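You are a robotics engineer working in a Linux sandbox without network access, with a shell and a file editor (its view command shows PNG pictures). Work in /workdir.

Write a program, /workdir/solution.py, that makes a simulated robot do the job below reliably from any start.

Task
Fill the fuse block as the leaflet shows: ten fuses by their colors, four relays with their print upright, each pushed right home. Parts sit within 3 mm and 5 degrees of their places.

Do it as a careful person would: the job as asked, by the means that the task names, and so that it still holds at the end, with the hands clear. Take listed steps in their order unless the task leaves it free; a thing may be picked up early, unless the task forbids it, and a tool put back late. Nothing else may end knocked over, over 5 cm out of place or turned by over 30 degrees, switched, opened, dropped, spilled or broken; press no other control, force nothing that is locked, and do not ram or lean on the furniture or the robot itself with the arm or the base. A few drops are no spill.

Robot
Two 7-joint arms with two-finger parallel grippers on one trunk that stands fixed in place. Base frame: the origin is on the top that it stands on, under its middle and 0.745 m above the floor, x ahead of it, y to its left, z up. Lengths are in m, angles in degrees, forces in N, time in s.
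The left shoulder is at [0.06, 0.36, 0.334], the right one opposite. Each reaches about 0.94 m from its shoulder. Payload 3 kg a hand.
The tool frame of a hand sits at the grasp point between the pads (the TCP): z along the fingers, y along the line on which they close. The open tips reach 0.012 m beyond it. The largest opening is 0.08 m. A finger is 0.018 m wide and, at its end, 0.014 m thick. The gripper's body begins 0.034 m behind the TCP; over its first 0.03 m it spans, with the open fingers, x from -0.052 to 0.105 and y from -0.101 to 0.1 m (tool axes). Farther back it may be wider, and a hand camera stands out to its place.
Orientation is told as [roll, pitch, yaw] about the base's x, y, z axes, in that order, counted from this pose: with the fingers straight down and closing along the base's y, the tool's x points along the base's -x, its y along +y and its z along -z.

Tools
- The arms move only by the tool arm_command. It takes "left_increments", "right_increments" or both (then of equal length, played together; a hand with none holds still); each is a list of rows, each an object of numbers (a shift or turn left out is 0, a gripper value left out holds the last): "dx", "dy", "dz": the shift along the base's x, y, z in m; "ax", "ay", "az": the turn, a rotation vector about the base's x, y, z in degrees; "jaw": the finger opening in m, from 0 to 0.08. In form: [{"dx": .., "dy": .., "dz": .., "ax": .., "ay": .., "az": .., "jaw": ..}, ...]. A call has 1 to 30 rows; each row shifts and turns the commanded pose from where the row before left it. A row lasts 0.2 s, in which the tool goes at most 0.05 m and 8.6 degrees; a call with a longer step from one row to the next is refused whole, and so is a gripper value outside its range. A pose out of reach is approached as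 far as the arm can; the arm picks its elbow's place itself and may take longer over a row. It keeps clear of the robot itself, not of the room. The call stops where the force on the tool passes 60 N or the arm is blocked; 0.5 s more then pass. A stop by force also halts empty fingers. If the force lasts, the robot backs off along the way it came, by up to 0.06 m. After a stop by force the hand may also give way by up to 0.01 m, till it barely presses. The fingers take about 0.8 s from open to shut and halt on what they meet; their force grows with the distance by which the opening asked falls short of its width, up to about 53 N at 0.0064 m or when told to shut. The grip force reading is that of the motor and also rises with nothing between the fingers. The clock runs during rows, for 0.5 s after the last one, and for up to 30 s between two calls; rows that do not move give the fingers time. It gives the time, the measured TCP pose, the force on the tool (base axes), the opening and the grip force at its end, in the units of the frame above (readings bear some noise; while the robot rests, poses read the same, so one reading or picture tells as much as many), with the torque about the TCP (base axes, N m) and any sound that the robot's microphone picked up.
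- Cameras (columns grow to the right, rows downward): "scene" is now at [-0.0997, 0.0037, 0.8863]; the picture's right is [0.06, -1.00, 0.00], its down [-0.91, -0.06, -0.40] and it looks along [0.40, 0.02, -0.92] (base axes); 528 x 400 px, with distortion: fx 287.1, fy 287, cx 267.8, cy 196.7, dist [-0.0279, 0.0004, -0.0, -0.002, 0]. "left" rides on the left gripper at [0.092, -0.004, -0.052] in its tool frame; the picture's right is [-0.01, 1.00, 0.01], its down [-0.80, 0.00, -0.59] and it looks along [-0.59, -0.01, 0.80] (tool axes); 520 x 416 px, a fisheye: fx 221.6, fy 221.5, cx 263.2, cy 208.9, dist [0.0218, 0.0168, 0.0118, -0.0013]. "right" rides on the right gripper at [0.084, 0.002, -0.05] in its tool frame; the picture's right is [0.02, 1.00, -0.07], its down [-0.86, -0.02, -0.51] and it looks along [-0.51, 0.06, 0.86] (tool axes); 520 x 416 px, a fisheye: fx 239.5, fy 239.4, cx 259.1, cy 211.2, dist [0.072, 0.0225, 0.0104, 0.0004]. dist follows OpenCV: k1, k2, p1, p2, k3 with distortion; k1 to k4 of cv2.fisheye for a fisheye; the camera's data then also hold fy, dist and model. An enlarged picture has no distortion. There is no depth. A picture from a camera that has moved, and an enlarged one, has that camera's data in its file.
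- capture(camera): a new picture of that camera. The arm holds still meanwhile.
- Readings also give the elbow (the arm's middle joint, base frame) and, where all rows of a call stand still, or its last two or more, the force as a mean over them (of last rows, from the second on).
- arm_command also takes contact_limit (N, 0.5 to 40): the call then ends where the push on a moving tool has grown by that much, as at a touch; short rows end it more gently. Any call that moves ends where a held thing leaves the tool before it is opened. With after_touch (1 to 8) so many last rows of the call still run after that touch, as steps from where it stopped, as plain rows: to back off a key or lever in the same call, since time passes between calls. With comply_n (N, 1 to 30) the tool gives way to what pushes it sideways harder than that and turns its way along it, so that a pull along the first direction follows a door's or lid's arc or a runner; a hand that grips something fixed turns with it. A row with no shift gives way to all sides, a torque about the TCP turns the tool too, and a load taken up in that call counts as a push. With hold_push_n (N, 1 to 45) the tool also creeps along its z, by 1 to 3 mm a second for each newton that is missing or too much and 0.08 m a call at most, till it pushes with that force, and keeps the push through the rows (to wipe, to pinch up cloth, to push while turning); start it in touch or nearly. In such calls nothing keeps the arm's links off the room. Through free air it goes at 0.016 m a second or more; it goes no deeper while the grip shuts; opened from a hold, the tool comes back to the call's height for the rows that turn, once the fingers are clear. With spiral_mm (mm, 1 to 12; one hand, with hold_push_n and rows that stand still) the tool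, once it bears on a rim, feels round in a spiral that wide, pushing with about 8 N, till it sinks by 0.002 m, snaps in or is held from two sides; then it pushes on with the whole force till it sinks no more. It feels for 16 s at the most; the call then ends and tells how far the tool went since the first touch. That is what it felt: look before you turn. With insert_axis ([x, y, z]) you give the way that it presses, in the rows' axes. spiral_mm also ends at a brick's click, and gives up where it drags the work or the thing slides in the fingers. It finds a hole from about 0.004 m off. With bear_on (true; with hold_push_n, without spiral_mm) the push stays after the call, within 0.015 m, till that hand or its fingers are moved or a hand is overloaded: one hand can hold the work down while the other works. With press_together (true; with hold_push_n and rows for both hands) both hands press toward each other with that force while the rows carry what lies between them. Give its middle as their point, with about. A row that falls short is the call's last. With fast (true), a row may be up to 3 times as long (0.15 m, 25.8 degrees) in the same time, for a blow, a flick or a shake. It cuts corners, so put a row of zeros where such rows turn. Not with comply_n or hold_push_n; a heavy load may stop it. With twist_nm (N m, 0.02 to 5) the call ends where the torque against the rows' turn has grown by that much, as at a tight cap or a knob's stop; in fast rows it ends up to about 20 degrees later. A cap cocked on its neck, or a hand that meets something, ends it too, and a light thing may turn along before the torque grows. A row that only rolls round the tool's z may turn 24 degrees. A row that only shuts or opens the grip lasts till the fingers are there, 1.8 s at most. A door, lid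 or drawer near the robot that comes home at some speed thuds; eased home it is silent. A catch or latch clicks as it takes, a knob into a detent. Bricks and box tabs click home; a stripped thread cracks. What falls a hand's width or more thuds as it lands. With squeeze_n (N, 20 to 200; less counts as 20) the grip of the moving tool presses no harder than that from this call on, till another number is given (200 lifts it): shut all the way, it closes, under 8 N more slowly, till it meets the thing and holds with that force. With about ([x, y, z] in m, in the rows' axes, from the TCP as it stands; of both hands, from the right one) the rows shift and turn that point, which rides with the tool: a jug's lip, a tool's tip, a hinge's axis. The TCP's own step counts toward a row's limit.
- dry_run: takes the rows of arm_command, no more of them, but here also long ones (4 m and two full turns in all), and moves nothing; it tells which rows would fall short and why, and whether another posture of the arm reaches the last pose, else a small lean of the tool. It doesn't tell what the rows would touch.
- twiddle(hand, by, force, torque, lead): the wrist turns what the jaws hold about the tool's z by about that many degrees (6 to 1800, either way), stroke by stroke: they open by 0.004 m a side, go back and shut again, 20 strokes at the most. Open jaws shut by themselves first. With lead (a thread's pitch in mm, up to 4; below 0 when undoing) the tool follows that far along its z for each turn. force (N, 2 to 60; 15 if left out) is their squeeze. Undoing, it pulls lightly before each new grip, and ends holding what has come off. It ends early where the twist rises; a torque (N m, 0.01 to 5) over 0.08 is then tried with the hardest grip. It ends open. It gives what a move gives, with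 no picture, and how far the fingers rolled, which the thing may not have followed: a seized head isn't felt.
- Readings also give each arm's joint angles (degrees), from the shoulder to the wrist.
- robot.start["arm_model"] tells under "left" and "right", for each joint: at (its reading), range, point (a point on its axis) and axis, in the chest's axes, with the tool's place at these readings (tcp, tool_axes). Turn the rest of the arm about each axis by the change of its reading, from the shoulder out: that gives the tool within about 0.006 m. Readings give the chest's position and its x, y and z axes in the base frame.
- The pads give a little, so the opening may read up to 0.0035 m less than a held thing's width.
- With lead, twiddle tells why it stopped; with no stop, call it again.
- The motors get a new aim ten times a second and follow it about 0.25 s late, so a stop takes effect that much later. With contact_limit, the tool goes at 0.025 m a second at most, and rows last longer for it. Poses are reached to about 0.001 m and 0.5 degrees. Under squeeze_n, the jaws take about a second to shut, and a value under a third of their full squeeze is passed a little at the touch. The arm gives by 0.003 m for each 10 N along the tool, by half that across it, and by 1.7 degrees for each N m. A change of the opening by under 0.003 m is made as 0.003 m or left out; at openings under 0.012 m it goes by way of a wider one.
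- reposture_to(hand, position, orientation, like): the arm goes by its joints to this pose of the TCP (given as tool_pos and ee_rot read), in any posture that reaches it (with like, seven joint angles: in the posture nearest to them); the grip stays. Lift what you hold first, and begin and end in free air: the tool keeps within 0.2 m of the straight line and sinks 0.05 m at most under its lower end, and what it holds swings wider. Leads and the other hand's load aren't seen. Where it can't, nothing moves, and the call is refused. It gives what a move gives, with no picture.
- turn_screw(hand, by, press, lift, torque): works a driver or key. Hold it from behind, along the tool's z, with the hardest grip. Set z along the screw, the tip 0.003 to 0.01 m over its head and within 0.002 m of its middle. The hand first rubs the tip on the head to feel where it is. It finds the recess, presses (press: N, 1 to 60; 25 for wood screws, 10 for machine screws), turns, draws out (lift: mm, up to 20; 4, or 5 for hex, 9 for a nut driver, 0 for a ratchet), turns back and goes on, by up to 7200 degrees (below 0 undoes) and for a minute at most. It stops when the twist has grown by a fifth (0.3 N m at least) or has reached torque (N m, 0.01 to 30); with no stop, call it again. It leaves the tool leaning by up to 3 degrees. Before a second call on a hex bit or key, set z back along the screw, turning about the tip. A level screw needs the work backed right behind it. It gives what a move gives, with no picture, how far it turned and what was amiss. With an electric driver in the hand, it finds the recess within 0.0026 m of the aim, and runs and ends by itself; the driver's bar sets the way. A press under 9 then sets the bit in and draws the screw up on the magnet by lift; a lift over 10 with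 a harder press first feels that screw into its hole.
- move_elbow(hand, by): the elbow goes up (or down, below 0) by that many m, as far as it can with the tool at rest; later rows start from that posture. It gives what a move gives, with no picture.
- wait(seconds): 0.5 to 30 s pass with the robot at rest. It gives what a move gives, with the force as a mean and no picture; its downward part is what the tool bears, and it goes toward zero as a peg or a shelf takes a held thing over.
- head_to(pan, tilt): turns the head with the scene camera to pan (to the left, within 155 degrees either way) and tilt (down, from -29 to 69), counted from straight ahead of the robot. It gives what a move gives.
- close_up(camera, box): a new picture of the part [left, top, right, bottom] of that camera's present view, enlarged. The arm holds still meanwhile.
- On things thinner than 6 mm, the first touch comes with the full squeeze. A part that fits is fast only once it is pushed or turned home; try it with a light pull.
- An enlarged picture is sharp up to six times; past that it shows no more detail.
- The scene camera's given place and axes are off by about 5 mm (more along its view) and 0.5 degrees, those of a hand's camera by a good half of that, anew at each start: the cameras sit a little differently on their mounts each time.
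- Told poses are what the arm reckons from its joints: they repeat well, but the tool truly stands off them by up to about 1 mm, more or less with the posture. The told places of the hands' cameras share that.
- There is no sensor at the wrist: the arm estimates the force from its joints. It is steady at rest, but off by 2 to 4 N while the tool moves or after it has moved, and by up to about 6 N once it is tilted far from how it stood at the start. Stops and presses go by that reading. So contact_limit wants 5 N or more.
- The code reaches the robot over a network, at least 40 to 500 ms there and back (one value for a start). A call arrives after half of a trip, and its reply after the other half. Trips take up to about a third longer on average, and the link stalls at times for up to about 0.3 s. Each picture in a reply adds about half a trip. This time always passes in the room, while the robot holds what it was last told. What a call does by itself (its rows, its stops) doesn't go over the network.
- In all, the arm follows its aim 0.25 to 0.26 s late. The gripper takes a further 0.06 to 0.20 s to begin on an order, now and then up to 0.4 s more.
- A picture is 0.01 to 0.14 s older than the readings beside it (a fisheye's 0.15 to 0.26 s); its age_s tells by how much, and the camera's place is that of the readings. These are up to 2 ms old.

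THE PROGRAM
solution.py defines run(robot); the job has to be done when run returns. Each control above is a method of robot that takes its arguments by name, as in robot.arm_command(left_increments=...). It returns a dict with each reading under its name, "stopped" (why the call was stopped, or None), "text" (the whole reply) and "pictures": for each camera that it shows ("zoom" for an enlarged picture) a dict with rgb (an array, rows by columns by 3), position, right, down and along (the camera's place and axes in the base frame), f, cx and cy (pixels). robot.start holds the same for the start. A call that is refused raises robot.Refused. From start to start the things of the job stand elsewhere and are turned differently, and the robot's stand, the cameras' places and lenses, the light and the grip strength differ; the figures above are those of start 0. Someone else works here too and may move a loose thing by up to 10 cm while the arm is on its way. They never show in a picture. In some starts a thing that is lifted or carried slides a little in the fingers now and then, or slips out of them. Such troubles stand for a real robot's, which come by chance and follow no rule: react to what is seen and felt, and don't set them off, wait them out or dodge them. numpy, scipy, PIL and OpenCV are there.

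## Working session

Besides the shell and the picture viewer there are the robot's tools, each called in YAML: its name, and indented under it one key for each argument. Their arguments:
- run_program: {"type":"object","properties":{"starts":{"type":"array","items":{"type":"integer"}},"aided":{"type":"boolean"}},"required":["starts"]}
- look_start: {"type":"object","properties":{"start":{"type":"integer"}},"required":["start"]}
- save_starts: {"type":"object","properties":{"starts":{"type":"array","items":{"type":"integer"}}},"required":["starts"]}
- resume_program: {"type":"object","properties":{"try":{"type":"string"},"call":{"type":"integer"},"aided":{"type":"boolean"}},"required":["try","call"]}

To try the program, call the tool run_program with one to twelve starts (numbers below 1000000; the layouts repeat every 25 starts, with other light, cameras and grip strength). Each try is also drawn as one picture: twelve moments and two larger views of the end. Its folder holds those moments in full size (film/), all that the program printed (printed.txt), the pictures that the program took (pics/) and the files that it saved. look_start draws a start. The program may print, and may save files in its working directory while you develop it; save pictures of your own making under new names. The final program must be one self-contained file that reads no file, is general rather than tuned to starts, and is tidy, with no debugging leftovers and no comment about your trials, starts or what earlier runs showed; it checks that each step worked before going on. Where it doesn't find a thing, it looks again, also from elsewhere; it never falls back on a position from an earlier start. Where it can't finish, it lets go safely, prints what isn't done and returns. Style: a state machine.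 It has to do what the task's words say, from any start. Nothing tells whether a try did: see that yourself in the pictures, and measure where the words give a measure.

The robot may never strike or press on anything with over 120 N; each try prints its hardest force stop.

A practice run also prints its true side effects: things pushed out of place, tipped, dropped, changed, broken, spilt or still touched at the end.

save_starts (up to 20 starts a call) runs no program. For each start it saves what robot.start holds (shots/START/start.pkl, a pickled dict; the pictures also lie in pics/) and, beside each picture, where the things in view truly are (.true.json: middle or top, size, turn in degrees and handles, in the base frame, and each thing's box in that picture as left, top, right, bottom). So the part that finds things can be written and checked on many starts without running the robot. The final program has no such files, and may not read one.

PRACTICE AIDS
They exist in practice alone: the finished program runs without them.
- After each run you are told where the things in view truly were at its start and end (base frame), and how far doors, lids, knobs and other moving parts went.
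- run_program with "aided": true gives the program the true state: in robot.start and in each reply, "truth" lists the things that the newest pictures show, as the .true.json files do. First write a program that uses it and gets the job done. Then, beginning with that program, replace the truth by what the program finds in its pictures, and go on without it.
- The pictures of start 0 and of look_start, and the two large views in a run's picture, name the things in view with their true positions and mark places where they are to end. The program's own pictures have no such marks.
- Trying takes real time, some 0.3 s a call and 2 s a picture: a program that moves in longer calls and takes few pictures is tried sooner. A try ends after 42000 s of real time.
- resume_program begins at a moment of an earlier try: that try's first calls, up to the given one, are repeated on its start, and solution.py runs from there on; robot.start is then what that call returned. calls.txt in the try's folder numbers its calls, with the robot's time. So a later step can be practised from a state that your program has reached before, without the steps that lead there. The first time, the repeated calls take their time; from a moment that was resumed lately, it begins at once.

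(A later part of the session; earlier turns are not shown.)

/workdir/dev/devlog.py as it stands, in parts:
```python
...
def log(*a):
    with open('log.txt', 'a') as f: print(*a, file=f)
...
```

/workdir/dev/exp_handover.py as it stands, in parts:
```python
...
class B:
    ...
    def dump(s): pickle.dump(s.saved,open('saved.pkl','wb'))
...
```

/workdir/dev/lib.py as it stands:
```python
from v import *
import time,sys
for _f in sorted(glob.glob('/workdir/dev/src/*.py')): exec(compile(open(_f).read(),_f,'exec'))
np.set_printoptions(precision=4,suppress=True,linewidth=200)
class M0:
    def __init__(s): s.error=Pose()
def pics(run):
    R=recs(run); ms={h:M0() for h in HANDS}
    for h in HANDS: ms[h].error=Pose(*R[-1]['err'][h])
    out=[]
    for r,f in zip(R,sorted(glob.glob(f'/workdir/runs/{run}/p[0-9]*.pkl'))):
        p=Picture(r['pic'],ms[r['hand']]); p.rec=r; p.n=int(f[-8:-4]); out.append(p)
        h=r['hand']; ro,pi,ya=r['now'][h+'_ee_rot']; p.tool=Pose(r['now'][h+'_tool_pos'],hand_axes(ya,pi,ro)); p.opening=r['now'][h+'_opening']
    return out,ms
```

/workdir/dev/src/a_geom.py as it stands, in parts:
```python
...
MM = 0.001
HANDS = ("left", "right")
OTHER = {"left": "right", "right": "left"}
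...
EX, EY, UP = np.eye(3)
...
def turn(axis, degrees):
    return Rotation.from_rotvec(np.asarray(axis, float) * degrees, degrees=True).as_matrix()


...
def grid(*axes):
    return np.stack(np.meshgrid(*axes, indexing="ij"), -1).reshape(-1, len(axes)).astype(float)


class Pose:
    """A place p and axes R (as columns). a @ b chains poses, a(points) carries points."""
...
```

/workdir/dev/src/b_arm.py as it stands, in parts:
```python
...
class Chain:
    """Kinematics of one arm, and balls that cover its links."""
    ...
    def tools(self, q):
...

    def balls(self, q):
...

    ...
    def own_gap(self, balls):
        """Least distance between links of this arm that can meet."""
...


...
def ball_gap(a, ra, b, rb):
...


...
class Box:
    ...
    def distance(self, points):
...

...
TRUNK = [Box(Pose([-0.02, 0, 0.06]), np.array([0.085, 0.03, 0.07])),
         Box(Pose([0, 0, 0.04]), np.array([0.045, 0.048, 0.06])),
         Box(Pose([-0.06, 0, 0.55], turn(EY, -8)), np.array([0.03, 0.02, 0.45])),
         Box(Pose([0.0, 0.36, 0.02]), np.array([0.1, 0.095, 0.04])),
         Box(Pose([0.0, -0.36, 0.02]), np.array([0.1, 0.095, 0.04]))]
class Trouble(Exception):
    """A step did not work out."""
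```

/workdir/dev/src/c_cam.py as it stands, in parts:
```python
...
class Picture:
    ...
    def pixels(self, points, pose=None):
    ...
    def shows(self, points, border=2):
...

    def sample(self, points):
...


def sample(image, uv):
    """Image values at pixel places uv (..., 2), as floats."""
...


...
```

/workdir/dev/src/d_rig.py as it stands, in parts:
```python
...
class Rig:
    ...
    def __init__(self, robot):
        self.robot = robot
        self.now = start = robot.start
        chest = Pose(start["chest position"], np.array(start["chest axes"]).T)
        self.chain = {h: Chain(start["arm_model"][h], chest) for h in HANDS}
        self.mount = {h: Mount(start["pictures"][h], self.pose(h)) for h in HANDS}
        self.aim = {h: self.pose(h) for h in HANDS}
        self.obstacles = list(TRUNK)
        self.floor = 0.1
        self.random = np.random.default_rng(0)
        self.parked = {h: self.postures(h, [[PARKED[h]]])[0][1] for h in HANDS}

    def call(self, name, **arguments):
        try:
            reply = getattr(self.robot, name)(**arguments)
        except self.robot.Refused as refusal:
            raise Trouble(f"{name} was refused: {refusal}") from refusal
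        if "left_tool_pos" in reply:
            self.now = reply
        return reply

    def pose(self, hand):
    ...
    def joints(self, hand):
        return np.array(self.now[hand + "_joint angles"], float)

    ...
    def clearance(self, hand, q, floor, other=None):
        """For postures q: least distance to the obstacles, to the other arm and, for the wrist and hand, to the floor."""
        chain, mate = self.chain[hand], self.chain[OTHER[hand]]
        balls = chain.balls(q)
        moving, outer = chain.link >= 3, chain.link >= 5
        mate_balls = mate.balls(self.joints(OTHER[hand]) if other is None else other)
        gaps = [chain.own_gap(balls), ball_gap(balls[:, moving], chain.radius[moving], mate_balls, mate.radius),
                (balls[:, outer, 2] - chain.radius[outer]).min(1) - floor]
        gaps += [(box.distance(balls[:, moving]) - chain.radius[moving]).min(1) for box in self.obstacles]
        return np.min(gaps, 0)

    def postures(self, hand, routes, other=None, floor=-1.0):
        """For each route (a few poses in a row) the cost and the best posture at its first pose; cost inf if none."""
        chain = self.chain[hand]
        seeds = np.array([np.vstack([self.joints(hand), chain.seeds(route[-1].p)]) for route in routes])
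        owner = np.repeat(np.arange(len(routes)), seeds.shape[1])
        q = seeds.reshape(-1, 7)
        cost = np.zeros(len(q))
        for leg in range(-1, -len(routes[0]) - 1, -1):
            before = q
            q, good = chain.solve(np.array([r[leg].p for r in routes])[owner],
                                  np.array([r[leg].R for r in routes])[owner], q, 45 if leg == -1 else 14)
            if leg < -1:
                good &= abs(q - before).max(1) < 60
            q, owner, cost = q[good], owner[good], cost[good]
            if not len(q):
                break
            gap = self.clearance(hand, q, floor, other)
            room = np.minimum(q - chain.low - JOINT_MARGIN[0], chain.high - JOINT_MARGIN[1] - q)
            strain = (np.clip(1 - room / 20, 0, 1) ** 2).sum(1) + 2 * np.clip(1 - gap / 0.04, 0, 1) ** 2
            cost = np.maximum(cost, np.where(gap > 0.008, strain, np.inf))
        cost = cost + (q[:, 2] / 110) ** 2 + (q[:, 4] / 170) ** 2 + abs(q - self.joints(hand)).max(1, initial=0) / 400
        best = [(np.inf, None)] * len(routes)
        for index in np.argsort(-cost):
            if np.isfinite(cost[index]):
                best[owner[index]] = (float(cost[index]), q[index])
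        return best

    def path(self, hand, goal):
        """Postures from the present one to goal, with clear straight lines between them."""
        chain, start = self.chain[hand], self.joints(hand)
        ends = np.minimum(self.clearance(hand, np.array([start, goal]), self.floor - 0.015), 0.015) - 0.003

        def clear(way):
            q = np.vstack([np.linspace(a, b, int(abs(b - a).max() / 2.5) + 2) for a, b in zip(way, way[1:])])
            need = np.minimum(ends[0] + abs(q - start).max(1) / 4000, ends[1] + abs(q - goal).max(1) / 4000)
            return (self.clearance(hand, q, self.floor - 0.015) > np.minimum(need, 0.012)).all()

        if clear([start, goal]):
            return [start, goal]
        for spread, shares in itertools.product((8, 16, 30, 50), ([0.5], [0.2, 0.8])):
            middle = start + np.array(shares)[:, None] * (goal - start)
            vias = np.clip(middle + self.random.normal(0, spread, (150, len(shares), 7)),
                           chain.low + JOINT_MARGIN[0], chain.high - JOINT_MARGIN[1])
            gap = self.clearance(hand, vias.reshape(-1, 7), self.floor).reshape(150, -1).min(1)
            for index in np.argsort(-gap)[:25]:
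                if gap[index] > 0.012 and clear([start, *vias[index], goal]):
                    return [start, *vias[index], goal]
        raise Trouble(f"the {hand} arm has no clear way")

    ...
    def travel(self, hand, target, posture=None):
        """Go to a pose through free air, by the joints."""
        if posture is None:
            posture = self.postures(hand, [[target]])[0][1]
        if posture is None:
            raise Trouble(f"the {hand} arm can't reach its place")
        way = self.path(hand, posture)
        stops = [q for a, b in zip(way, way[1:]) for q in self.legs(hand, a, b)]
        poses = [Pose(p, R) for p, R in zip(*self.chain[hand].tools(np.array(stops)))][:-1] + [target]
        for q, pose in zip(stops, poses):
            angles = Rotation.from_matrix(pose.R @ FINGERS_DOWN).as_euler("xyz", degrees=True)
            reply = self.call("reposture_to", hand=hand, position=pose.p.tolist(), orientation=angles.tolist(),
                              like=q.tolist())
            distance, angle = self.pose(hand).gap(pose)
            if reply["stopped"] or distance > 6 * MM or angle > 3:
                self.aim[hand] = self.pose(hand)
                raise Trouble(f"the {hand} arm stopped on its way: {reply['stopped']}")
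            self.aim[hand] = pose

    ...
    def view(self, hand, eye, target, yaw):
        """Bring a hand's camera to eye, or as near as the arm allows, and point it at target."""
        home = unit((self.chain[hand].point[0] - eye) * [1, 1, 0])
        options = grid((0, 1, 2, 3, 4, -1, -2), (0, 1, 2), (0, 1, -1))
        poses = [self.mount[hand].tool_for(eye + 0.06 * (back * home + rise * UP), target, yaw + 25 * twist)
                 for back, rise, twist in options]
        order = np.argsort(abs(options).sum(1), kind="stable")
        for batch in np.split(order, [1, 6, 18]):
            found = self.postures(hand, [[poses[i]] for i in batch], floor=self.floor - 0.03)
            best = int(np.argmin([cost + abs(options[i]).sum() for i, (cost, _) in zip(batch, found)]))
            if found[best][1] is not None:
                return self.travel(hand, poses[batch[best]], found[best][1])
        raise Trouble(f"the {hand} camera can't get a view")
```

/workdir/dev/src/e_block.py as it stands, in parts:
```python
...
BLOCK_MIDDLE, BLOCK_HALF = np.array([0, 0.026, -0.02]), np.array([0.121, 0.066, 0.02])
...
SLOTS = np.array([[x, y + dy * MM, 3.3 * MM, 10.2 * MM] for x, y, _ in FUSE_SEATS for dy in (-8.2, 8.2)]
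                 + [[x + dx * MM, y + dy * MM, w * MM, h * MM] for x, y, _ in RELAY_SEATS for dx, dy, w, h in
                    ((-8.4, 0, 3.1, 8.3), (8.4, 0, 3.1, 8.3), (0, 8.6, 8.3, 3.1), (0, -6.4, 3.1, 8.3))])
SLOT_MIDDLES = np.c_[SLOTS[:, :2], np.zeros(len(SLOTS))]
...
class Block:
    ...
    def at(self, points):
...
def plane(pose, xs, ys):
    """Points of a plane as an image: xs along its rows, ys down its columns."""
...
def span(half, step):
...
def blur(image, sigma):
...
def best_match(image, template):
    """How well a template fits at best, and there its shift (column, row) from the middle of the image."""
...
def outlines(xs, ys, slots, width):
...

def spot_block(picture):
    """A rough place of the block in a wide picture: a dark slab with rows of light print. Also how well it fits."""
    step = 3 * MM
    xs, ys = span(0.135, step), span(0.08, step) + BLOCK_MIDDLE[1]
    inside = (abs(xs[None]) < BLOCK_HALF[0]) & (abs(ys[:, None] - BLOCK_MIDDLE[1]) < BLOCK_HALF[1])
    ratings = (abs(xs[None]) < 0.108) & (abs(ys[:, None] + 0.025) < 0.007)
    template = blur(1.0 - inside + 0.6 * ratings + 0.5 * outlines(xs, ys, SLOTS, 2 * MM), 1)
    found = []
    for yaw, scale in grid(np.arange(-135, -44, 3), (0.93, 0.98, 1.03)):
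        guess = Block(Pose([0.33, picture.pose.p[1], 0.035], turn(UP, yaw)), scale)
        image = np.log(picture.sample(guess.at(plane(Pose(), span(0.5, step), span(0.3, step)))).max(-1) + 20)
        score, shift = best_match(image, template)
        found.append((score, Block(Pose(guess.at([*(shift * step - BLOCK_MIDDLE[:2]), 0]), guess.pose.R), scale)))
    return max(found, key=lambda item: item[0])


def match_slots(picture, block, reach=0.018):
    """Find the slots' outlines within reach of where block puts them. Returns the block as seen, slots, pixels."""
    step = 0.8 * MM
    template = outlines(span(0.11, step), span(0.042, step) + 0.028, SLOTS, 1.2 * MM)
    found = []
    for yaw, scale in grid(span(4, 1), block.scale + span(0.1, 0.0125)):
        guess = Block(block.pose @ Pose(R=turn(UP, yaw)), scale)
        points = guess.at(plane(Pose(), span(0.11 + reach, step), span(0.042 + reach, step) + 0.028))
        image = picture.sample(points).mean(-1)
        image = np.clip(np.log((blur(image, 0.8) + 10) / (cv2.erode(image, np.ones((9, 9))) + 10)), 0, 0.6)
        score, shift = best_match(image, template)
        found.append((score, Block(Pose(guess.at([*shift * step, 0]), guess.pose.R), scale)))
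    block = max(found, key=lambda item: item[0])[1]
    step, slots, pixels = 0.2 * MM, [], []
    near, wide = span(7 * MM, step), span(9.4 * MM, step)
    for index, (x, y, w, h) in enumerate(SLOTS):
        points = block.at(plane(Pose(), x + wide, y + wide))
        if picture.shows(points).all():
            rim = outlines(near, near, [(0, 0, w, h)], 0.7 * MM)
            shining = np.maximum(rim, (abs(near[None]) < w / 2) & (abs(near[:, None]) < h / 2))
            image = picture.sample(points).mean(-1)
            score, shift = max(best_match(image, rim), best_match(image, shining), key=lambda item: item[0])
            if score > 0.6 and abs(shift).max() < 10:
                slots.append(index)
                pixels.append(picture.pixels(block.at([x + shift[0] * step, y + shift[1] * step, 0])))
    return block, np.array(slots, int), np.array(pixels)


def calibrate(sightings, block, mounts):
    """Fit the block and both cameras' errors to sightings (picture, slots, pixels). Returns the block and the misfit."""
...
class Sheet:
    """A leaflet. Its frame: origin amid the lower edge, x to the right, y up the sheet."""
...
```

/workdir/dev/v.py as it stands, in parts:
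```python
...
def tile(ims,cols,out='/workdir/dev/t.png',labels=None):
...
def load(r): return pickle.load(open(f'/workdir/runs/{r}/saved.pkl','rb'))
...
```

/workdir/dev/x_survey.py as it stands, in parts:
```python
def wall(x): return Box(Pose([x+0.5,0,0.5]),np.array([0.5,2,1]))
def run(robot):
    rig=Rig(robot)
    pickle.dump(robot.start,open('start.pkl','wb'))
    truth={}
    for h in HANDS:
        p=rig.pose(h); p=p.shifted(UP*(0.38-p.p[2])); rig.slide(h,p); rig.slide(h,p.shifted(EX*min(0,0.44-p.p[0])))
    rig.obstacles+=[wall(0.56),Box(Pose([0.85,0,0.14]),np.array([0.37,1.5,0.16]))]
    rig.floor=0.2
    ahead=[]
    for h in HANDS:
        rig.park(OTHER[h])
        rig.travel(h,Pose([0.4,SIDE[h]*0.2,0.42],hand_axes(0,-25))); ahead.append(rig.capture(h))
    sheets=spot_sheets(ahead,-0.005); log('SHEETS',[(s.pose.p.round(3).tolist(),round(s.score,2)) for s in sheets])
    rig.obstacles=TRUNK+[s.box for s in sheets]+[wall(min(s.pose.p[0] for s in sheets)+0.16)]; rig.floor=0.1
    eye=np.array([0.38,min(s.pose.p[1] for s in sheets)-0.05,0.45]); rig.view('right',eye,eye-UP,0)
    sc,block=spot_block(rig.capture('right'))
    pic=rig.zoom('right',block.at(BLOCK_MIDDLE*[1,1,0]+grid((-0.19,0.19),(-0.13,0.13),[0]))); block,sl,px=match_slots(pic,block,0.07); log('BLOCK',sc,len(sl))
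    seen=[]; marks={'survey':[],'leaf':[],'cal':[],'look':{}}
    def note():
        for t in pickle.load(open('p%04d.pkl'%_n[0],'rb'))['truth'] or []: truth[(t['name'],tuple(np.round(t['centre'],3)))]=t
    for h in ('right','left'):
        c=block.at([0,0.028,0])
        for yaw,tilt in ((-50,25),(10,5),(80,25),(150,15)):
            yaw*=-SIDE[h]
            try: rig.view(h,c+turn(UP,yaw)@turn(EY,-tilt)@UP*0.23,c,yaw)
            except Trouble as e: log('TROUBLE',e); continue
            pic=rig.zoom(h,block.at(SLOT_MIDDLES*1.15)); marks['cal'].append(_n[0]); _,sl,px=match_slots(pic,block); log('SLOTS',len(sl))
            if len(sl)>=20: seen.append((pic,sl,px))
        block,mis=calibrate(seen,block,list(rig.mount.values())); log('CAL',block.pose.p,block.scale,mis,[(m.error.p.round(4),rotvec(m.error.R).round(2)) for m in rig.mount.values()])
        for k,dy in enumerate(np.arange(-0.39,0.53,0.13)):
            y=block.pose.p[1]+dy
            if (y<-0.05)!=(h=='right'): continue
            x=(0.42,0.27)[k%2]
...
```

View /workdir/dev/t.png

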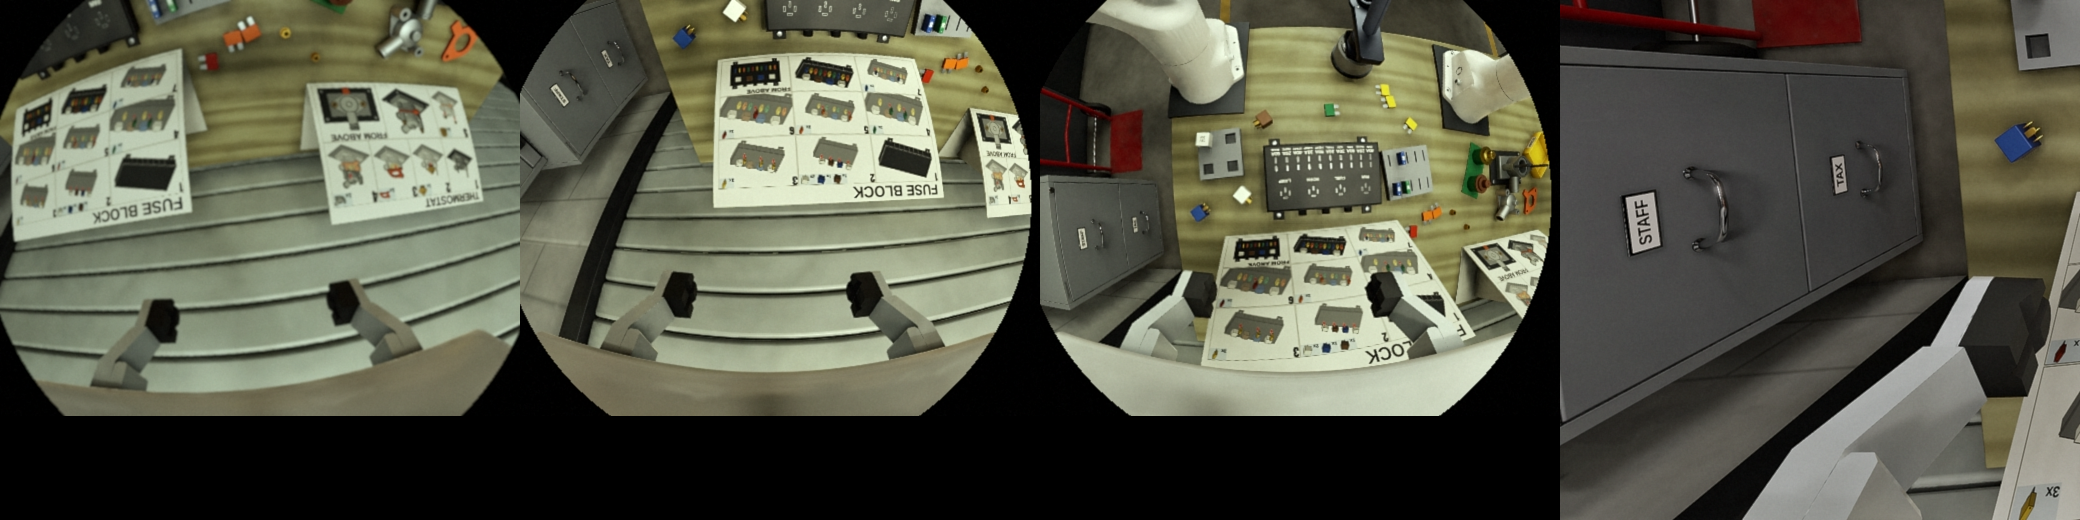

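```bash
cd /workdir; cat > dev/refus.py <<'E'
from lib import *
import re,ast
rows=[]
for f in sorted(glob.glob('/workdir/runs/'+sys.argv[1]+'*/log.txt')):
    st=pickle.load(open(f.replace('log.txt','start.pkl'),'rb'))
    chest=Pose(st["chest position"], np.array(st["chest axes"]).T); ch={h:Chain(st['arm_model'][h],chest) for h in HANDS}
    q={h[0]:np.array(st[h+'_joint angles']) for h in HANDS}
    for l in open(f):
        m=re.match(r'   #\d+ [\d.]+ (\w+) (\w) .*?\] [\d.]+ \[.*?\] (\[.*?\])',l)
        if m: 
            q[m[2]]=np.array(ast.literal_eval(m[3]),float); rows.append((1,q[m[2]],ch['left']))
        if 'REFUSED' in l:
            d=ast.literal_eval(l[l.index('{'):]); g=np.array(d['like'])
            h=min(HANDS,key=lambda h:np.linalg.norm(ch[h].tools(g)[0][0]-d['position'])); c=ch[h]; o=ch[OTHER[h]]
            Q=np.linspace(q[h[0]],g,30); B=c.balls(Q); tips=c.tools(Q)[0]
            print(f[14:26],h,q[h[0]],g.round(),'own %.3f'%c.own_gap(B).min(),'other %.3f'%ball_gap(B,c.radius,o.balls(q[OTHER[h][0]]),o.radius).min(),'bulge %.2f'%np.linalg.norm(tips-np.linspace(tips[0],tips[-1],30),axis=1).max(),
              'trunk %.3f'%min((b.distance(B[:,c.link>=3])-c.radius[c.link>=3]).min() for b in TRUNK),'len %.2f'%np.linalg.norm(tips[0]-tips[-1]))
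            rows.append((0,g,c))
out=[]
for ok,q,c in rows:
    B=c.balls(q); a=c.link==2;b=c.link==5
    out.append((round(float(ball_gap(B[:,a],c.radius[a],B[:,b],c.radius[b])[0]),3),ok,int(q[2]),int(q[3]),int(q[4])))
print(sorted(out)[:40])
E
cd dev; python3 refus.py 012
```

```text
012_start0/l right [ 64. -39. -41. 159. -46.  74.  34.] [ 75. -81. -87. 170. -70.  80.  20.] own 0.052 other 0.454 bulge 0.04 trunk 0.182 len 0.13
012_start1/l left [61. 39.  8. 84. -5. 40. -5.] [ 74.  49.  -2.  72. -24.  45. -49.] own 0.336 other 0.043 bulge 0.00 trunk 0.055 len 0.06
012_start11/ right [ 35. -14.   0. 170.  15.  53. -51.] [ 88. -71. -83. 169. -59.  94.  49.] own 0.018 other 0.365 bulge 0.07 trunk 0.117 len 0.08
012_start2/l left [ 46. -10.   7.  92.  -2.  47.  48.] [65. 54. 11. 73. 28. 23. 81.] own 0.330 other 0.043 bulge 0.08 trunk 0.082 len 0.67
012_start2/l left [61. 48.  8. 69. 27. 55. 19.] [68. 46.  4. 72.  6. 55. -2.] own 0.338 other 0.040 bulge 0.00 trunk 0.079 len 0.03
012_start2/l left [ 58.  40.   6.  71.  -7.  78. -30.] [ 61.  53.  33.  57. -63.  69. -74.] own 0.336 other 0.023 bulge 0.02 trunk 0.084 len 0.20
012_start3/l right [ 45.  13.  30. 132. -20.  76.  55.] [ 43.  40.  54. 117. -32.  89.  76.] own 0.257 other -0.000 bulge 0.01 trunk -0.001 len 0.16
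012_start3/l left [ 43.  -2.  -2. 149.  10.  68. -33.] [138. -49. -74. 169. -66.  70.  75.] own 0.057 other 0.255 bulge 0.08 trunk 0.016 len 0.13
012_start4/l left [ 91. -45. -44. 160. -34.  87.  22.] [142. -89. -87. 171. -82. 102.  82.] own 0.034 other 0.277 bulge 0.04 trunk 0.026 len 0.20
012_start5/l right [ 45. -43. -33. 163. -37.  73.  27.] [ 65. -89. -90. 171. -67.  88.  17.] own 0.047 other 0.491 bulge 0.05 trunk 0.169 len 0.14
012_start5/l left [ 47.   3.  -3. 149.  16.  69. -41.] [144. -82. -78. 170. -74.  99.  82.] own 0.036 other 0.275 bulge 0.12 trunk 0.021 len 0.12
012_start6/l left [144. -62. -61. 169. -61.  77.  59.] [147. -70. -76. 169. -69.  76.  43.] own 0.056 other 0.259 bulge 0.00 trunk 0.017 len 0.04
012_start7/l left [ 27.   2.  -8. 153.  16.  63. -50.] [123. -76. -82. 170. -76.  96.  77.] own 0.039 other 0.309 bulge 0.10 trunk 0.091 len 0.12
012_start8/l right [ 31. -37. -34. 158. -43.  73.  32.] [ 48. -78. -83. 169. -66.  78.  19.] own 0.056 other 0.484 bulge 0.05 trunk 0.192 len 0.13
012_start8/l left [ 40.   0.  -7. 157.  13.  62. -42.] [155. -65. -81. 170. -70.  97.  76.] own 0.031 other 0.253 bulge 0.08 trunk 0.013 len 0.14
012_start9/l left [ 13.   5.   0. 151.  12.  66. -43.] [114. -53. -80. 170. -64.  75.  75.] own 0.053 other 0.332 bulge 0.09 trunk 0.123 len 0.12
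[(-0.027, 0, -89, 170, -67), (-0.023, 0, -86, 169, -70), (-0.017, 1, 84, 170, 63), (-0.015, 0, -82, 169, -66), (-0.012, 1, 78, 169, 67), (-0.012, 1, 86, 169, 62), (-0.012, 1, 87, 169, 62), (-0.012, 1, 95, 169, 59), (-0.01, 1, 82, 169, 63), (-0.01, 1, 86, 169, 60), (-0.009, 1, 59, 171, 71), (-0.008, 0, -83, 169, -58), (-0.004, 1, 72, 169, 64), (-0.001, 1, 70, 170, 58), (0.003, 1, 77, 170, 50), (0.018, 1, 70, 170, 43), (0.023, 1, 59, 169, 51), (0.034, 1, 70, 169, 34), (0.039, 1, 51, 170, 42), (0.047, 1, 58, 171, 26), (0.052, 1, 60, 159, 66), (0.059, 1, 41, 170, 35), (0.059, 1, 44, 168, 39), (0.061, 1, 41, 171, 30), (0.068, 1, 42, 169, 30), (0.071, 1, 36, 171, 27), (0.071, 1, 40, 171, 23), (0.074, 1, 29, 171, 30), (0.078, 1, 19, 168, 39), (0.079, 1, 41, 171, 15), (0.081, 0, -86, 171, -82), (0.084, 0, -81, 169, -75), (0.084, 0, -81, 169, -69), (0.084, 0, -78, 170, -73), (0.085, 0, -79, 169, -64), (0.086, 1, -72, 170, -41), (0.086, 1, 0, 170, 15), (0.087, 0, -75, 169, -69), (0.087, 1, -70, 170, -43), (0.087, 1, 23, 170, 23)]
```

```bash
cd /workdir/dev
python3 - <<'E'
s=open('src/e_block.py').read()
a=s.index('def spot_block'); b=s.index('def match_slots')
s=s[:a]+'''def fine_print(image, size):
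    """How much lighter than its surroundings each pixel is."""
    return np.clip(np.log((blur(image, 0.8) + 10) / (cv2.erode(image, np.ones((size, size))) + 10)), 0, 0.6)


def spot_block(picture):
    """A rough place of the block in a wide picture: a colourless, dark slab with rows of light print."""
    step = 3 * MM
    xs, ys = span(0.135, step), span(0.08, step) + BLOCK_MIDDLE[1]
    inside = (abs(xs[None]) < BLOCK_HALF[0]) & (abs(ys[:, None] - BLOCK_MIDDLE[1]) < BLOCK_HALF[1])
    ratings = (abs(xs[None]) < 0.108) & (abs(ys[:, None] + 0.025) < 0.007)
    marks = ratings + 0.7 * outlines(xs, ys, SLOTS, 2 * MM)
    template = blur(np.dstack([marks, 0.4 * inside, 0.3 * (inside - 0.6 * marks)]), 1)
    gray = picture.rgb.mean(-1).astype(np.float32)
    ground = cv2.morphologyEx(gray, cv2.MORPH_OPEN, np.ones((7, 7)))
    tint = np.log(blur(picture.rgb, 1) + 10)
    tint = tint[..., 0] - tint[..., 2]
    cues = np.dstack([np.clip(2 * np.log((gray + 20) / (ground + 20)), 0, 1) * (abs(tint) < 0.35),
                      np.clip(0.5 - tint, 0, 0.4), np.clip(0.5 * (1 - ground / 150), 0, 0.3)])
    found = []
    for yaw, scale in grid(np.arange(-135, -44, 3), (0.93, 0.98, 1.03)):
        guess = Block(Pose([0.33, picture.pose.p[1], 0.035], turn(UP, yaw)), scale)
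        image = sample(cues, picture.pixels(guess.at(plane(Pose(), span(0.4, step), span(0.25, step)))))
        score, shift = best_match(image, template)
        found.append((score, Block(Pose(guess.at([*(shift * step - BLOCK_MIDDLE[:2]), 0]), guess.pose.R), scale)))
    return max(found, key=lambda item: item[0])


'''+s[b:]
s=s.replace('''        image = picture.sample(points).mean(-1)
        image = np.clip(np.log((blur(image, 0.8) + 10) / (cv2.erode(image, np.ones((9, 9))) + 10)), 0, 0.6)
''','''        image = picture.sample(points).mean(-1)
        image = np.clip(np.log((blur(image, 0.8) + 10) / (cv2.erode(image, np.ones((9, 9))) + 10)), 0, 0.6)
''')
a=s.index('def fine_print'); b=s.index('def spot_block')
s=s[:a]+s[b:]
open('src/e_block.py','w').write(s)
E
cat > t1.py <<'E'
from lib import *
for s in range(12):
    r=f'012_start{s}'; P,ms=pics(r); w=pickle.load(open(f'../runs/{r}/world.pkl','rb'))
    for m in ms.values(): m.error=Pose()
    o=[]
    for p in P[2:]:
        if p.k is not None and (abs(p.pose.p[1]-w['block'][0][1])<0.27 or s==4):
            sc,b=spot_block(p); o.append('%.2f:%d'%(sc,1000*np.linalg.norm((b.pose.p-w['block'][0])[:2])))
    print(s,*o)
E
python3 t1.py
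```

```text
0 0.54:4 0.49:5 0.50:4 0.55:4 0.67:2 0.69:2
1 0.73:1 0.75:1 0.74:1 0.73:3 0.74:6 0.74:10
2 0.57:4 0.51:8 0.58:7 0.55:4 0.56:3 0.62:1 0.66:2
3 0.50:1 0.46:1 0.52:0 0.52:2 0.54:3 0.60:5
4 0.60:491 0.37:473 0.35:497 0.39:354 0.37:334 0.58:470 0.61:492 0.62:491 0.56:489 0.41:967
5 0.66:6 0.65:7 0.66:6 0.65:5 0.71:7 0.66:8
6 0.48:5 0.52:8 0.46:6 0.60:3 0.63:3 0.64:2
7 0.70:3 0.62:4 0.69:5 0.69:1 0.74:3 0.69:3
8 0.68:1 0.65:1 0.65:1 0.71:2 0.73:2 0.69:0
9 0.65:0 0.62:1 0.64:0 0.67:3 0.73:5 0.70:5
10 0.58:1 0.55:21 0.60:1 0.58:1 0.55:4 0.58:1
11 0.71:2 0.69:3 0.70:1 0.66:1 0.73:3 0.68:3
```

```bash
cd /workdir/dev; cat > recal.py <<'E'
from lib import *
def sightings(r):
    P,ms=pics(r); w=pickle.load(open(f'../runs/{r}/world.pkl','rb'))
    for m in ms.values(): m.error=Pose()
    block=Block(Pose(*w['block'][:2]),w['block'][2]); seen=[]
    for p in P:
        if p.k is None and p.n in w['marks']['cal']+w['marks']['survey'] and p.shows(block.at(SLOT_MIDDLES)).all():
            _,sl,px=match_slots(p,block)
            if len(sl)>=20: seen.append((p,sl,px))
    return P,ms,w,block,seen
if __name__=='__main__':
  for r in sys.argv[1:]:
    P,ms,w,block,seen=sightings(r)
    if not seen: continue
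    b,mis=calibrate(seen,block,list(ms.values()))
    tz=np.median([t['foot_top_z'][0] for t in w['parts'] if t['tilt']==90]); size=w['parts'][0]['size']
    res=[np.sqrt((((p.pixels(b.at(SLOT_MIDDLES[sl]))-px)/p.f*250)**2).mean()) for p,sl,px in seen]
    print(r,len(seen),'scale %.3f'%b.scale,size,'top-table %.1f'%(1000*(b.pose.p[2]-tz)),[(m.error.p*1000).round(1) for m in ms.values()],np.round(res,2))
    w['recal']=(b.pose.p,b.pose.R,b.scale,{h:(m.error.p,m.error.R) for h,m in ms.items()}); w['seen']=[(p.n,sl,px) for p,sl,px in seen]
    pickle.dump(w,open(f'../runs/{r}/world.pkl','wb'))
E
python3 recal.py 012_start{0,1,2,3,5,6} > o1 & python3 recal.py 012_start{7,8,9,10,11} > o2; wait; cat o1 o2
```

```text
012_start0 10 scale 1.010 [0.029, 0.009, 0.034] top-table 38.9 [array([2.3, 0.6, 4.5]), array([-4.1, -1.2,  2.3])] [0.19 0.11 0.51 0.44 0.12 0.08 0.25 0.21 0.33 0.48]
012_start1 8 scale 0.948 [0.028, 0.008, 0.032] top-table 38.4 [array([ 1.5,  0.5, -1.1]), array([-1.2,  0.9, -0.5])] [0.28 0.14 0.24 0.25 0.08 0.13 0.17 0.18]
012_start2 7 scale 0.949 [0.028, 0.008, 0.032] top-table 38.7 [array([-2.2, -1.3,  2.9]), array([-0.2,  2.9, -1.8])] [0.17 0.12 0.19 0.2  0.08 0.07 0.06]
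012_start3 10 scale 0.965 [0.028, 0.008, 0.033] top-table 38.7 [array([-1.9, -0.3,  2.4]), array([-0.2, -0.9,  0.9])] [0.14 0.19 0.18 0.14 0.09 0.07 0.12 0.33 0.29 0.23]
012_start5 9 scale 0.951 [0.028, 0.008, 0.032] top-table 38.3 [array([ 1.3, -0.6,  1.6]), array([ 0.2, -1.2, -4.5])] [0.28 0.28 0.34 0.09 0.08 0.28 0.21 0.32 0.21]
012_start6 10 scale 0.977 [0.029, 0.009, 0.033] top-table 39.9 [array([0.1, 1.1, 7.8]), array([ 2.4,  1.5, -5.9])] [0.12 0.12 0.13 0.13 0.13 0.23 0.19 0.12 0.05 0.05]
012_start7 10 scale 0.953 [0.028, 0.008, 0.032] top-table 37.5 [array([ 3. ,  0.1, -2. ]), array([-1.2, -1.5,  3.5])] [0.18 0.26 0.33 0.28 0.21 0.19 0.16 0.29 0.31 0.18]
012_start8 9 scale 0.930 [0.027, 0.008, 0.032] top-table 36.9 [array([ 2.5,  0.6, -0.5]), array([-1.2, -0.3,  1.1])] [0.47 0.13 0.5  0.19 0.08 0.45 0.38 0.46 0.33]
012_start9 10 scale 1.013 [0.03, 0.009, 0.035] top-table 41.0 [array([ 2.9, -2.1,  2.7]), array([-4.7,  1.8, -3.7])] [0.14 0.12 0.14 0.12 0.05 0.06 0.11 0.13 0.17 0.15]
012_start10 10 scale 0.931 [0.027, 0.008, 0.032] top-table 37.4 [array([ 0.1, -0.8,  2.9]), array([-0.2,  0.4, -0.3])] [0.41 0.32 0.11 0.29 0.07 0.06 0.3  0.19 0.62 0.17]
012_start11 10 scale 0.973 [0.028, 0.009, 0.033] top-table 39.5 [array([0.4, 1.1, 7.8]), array([-0.9, -0. ,  1.3])] [0.14 0.24 0.13 0.21 0.07 0.05 0.15 0.2  0.14 0.15]
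```

```bash
cd /workdir/dev; cat >> lib.py <<'E'
def data(r):
    P,ms=pics(r); w=pickle.load(open(f'/workdir/runs/{r}/world.pkl','rb'))
    c=w.get('recal')
    if c:
        for h in HANDS: ms[h].error=Pose(*c[3][h])
    else: c=w['block']
    w['blk']=Block(Pose(c[0],c[1]),c[2]); w['P']={p.n:p for p in P}
    w['shs']=[Sheet(Pose(p,R),size,sc) for p,R,size,sc in w['sheets']]
    return w
E
python3 -c "
from lib import *
ims=[]
for r,idx in (('012_start0',range(14)),('012_start7',range(0,14,2))):
    w=data(r)
    for i in idx:
        ns=w['marks']['look'][i]
        ims+=[cv2.resize(w['P'][n].rgb,(216,216),interpolation=cv2.INTER_AREA) for n in (ns+ns)[:3]]
tile(ims,9)
"
```

```text
(no output)
```

View /workdir/dev/t.png

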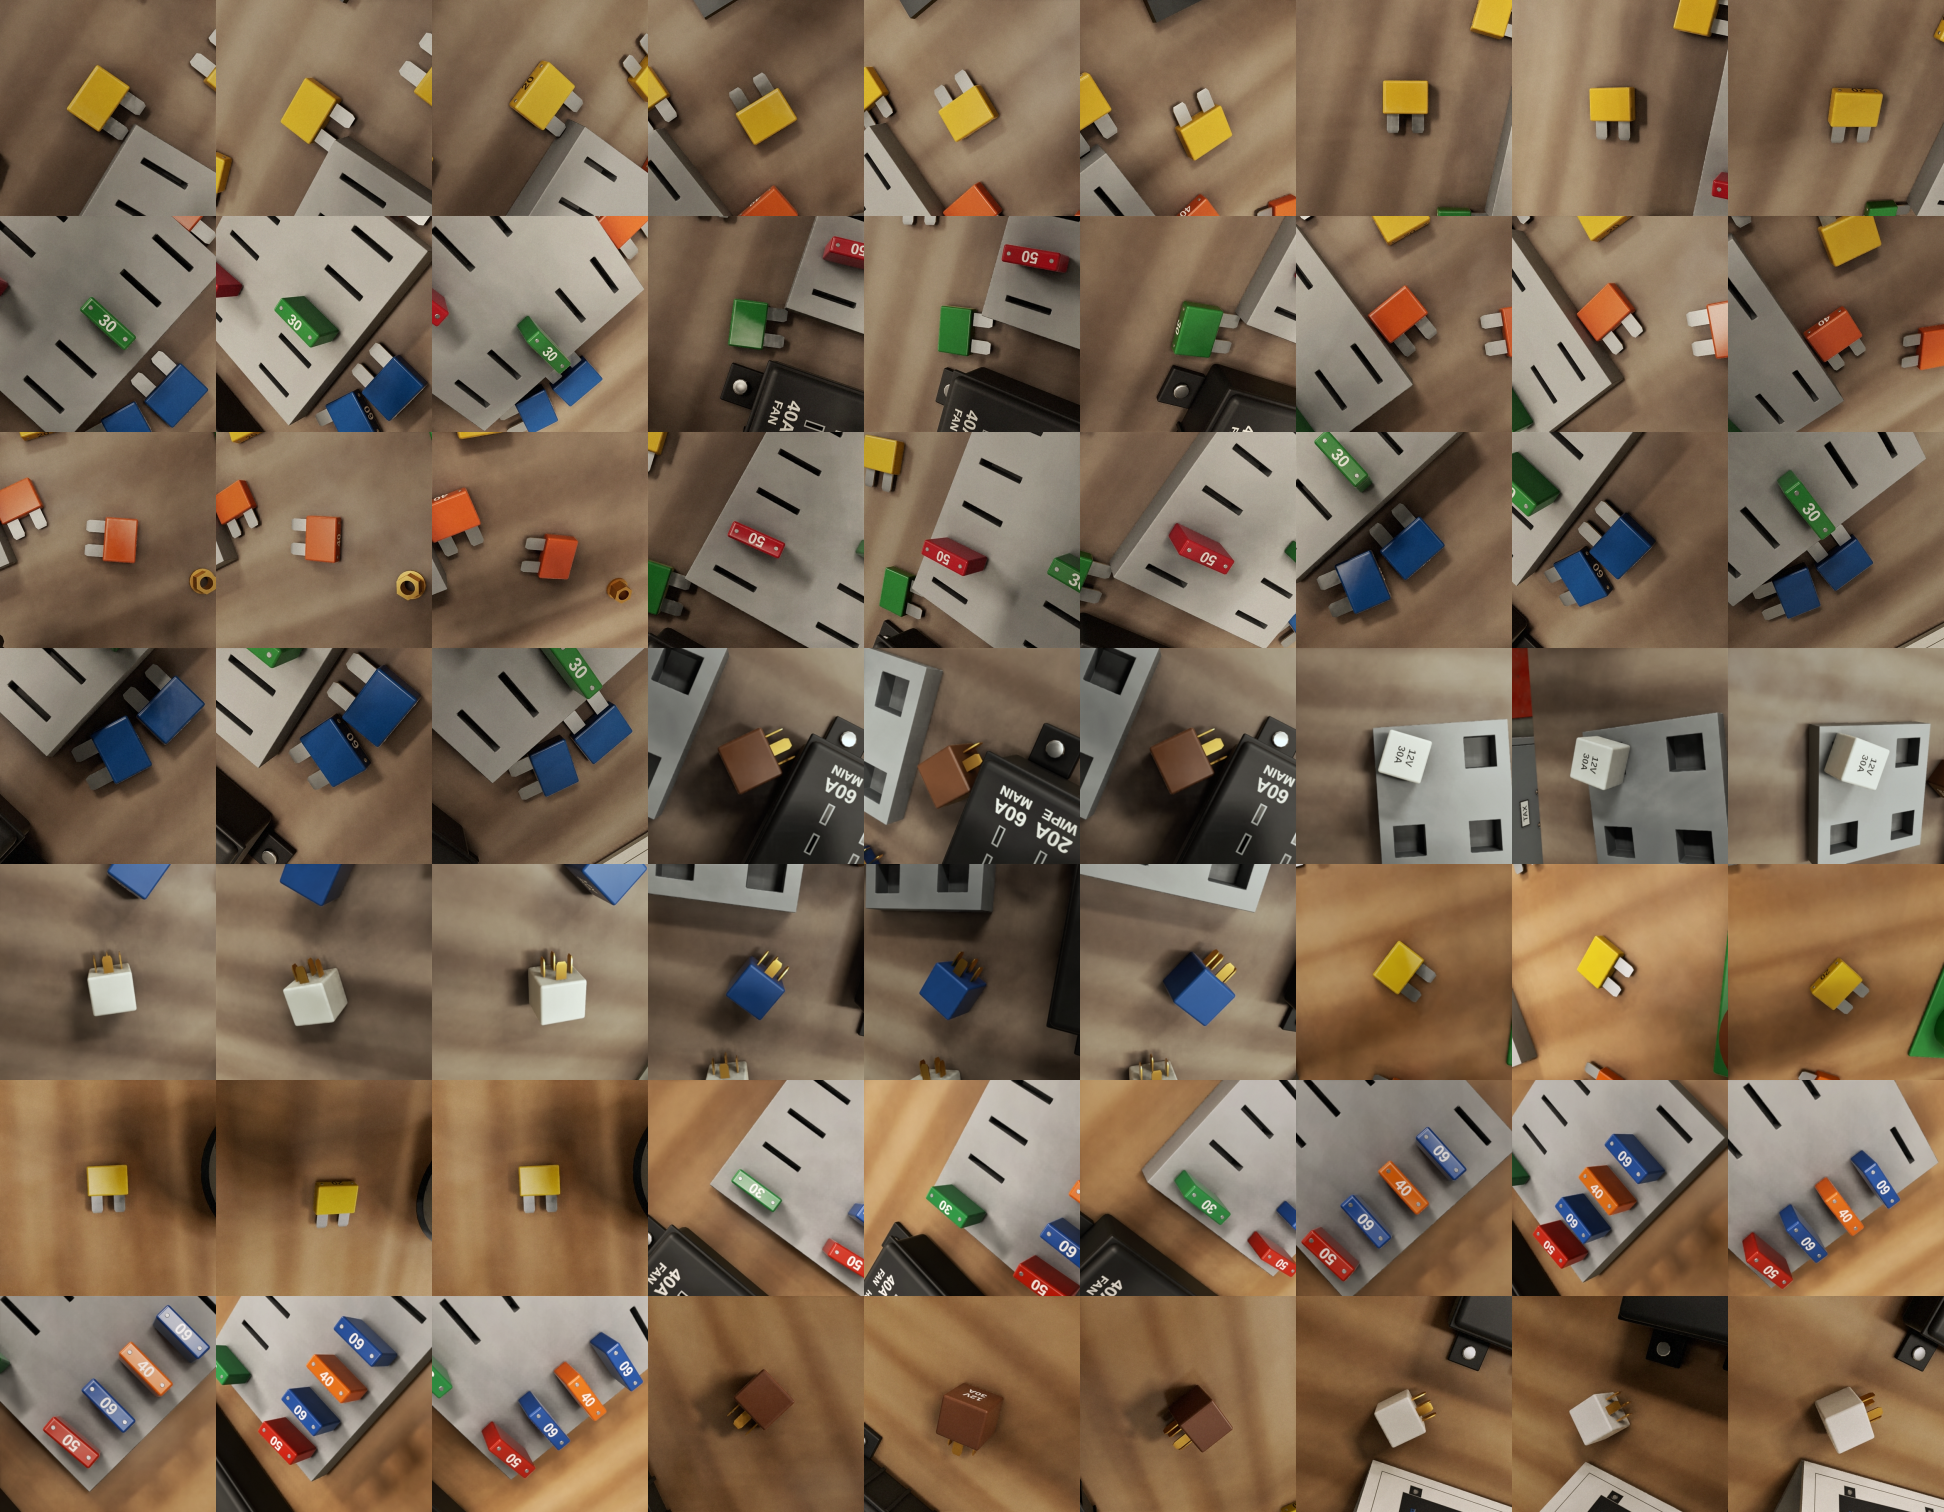

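```bash
cd /workdir/dev; python3 - <<'E'
s=open('src/d_rig.py').read()
s=s.replace('''            if leg < -1:
                good &= abs(q - before).max(1) < 60
''','''            good &= (q[:, 3] < 160) | (q[:, 2] > -60)
            if leg < -1:
                good &= abs(q - before).max(1) < 60
''')
s=s.replace('''ball_gap(balls[:, moving], chain.radius[moving], mate_balls, mate.radius),''','''ball_gap(balls[:, moving], chain.radius[moving], mate_balls, mate_radius),''')
s=s.replace('''        gaps = [chain.own_gap(balls),''','''        mate_radius = mate.radius + 0.035 * (mate.link <= 2)
        gaps = [chain.own_gap(balls),''')
a=s.index('        order = np.argsort(abs(options)')
s=s[:a]+'''        detour = abs(options).sum(1)
        order, choices = np.argsort(detour, kind="stable"), []
        for batch, enough in zip(np.split(order, [1, 6, 18]), (1.5, 2.5, 3.5, np.inf)):
            found = self.postures(hand, [[poses[i]] for i in batch], floor=self.floor - 0.03)
            choices += [(cost + detour[i], i, posture) for i, (cost, posture) in zip(batch, found)]
            choices.sort(key=lambda choice: choice[0])
            while choices and choices[0][0] < enough:
                _, index, posture = choices.pop(0)
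                try:
                    return self.travel(hand, poses[index], posture)
                except NoWay:
                    pass
        raise NoWay(f"the {hand} camera can't get a view")
'''
s=s.replace('raise Trouble(f"{name} was refused','raise NoWay(f"{name} was refused').replace('raise Trouble(f"the {hand} arm has no clear','raise NoWay(f"the {hand} arm has no clear').replace('raise Trouble(f"the {hand} arm can\'t','raise NoWay(f"the {hand} arm can\'t')
open('src/d_rig.py','w').write(s)
s=open('src/b_arm.py').read()
s=s.rstrip('\n')+'''


class NoWay(Trouble):
    """A move can't be made, and wasn't."""
'''
open('src/b_arm.py','w').write(s)
s=open('x_survey.py').read()
s=s.replace("wall(min(s.pose.p[0] for s in sheets)+0.16)","wall(max(s.pose.p[0] for s in sheets)+0.15)")
s=s.replace("for yaw,tilt in ((-50,25),(10,5),(80,25),(150,15)):","for yaw,tilt,far in ((-50,25,0.21),(10,5,0.42),(80,25,0.2),(150,15,0.3)):").replace("@UP*0.23,c,yaw","@UP*far,c,yaw")
open('x_survey.py','w').write(s)
E
cat src/*.py devlog.py x_survey.py > ../solution.py; python3 -c "import ast;ast.parse(open('../solution.py').read())"
```

```text
(no output)
```

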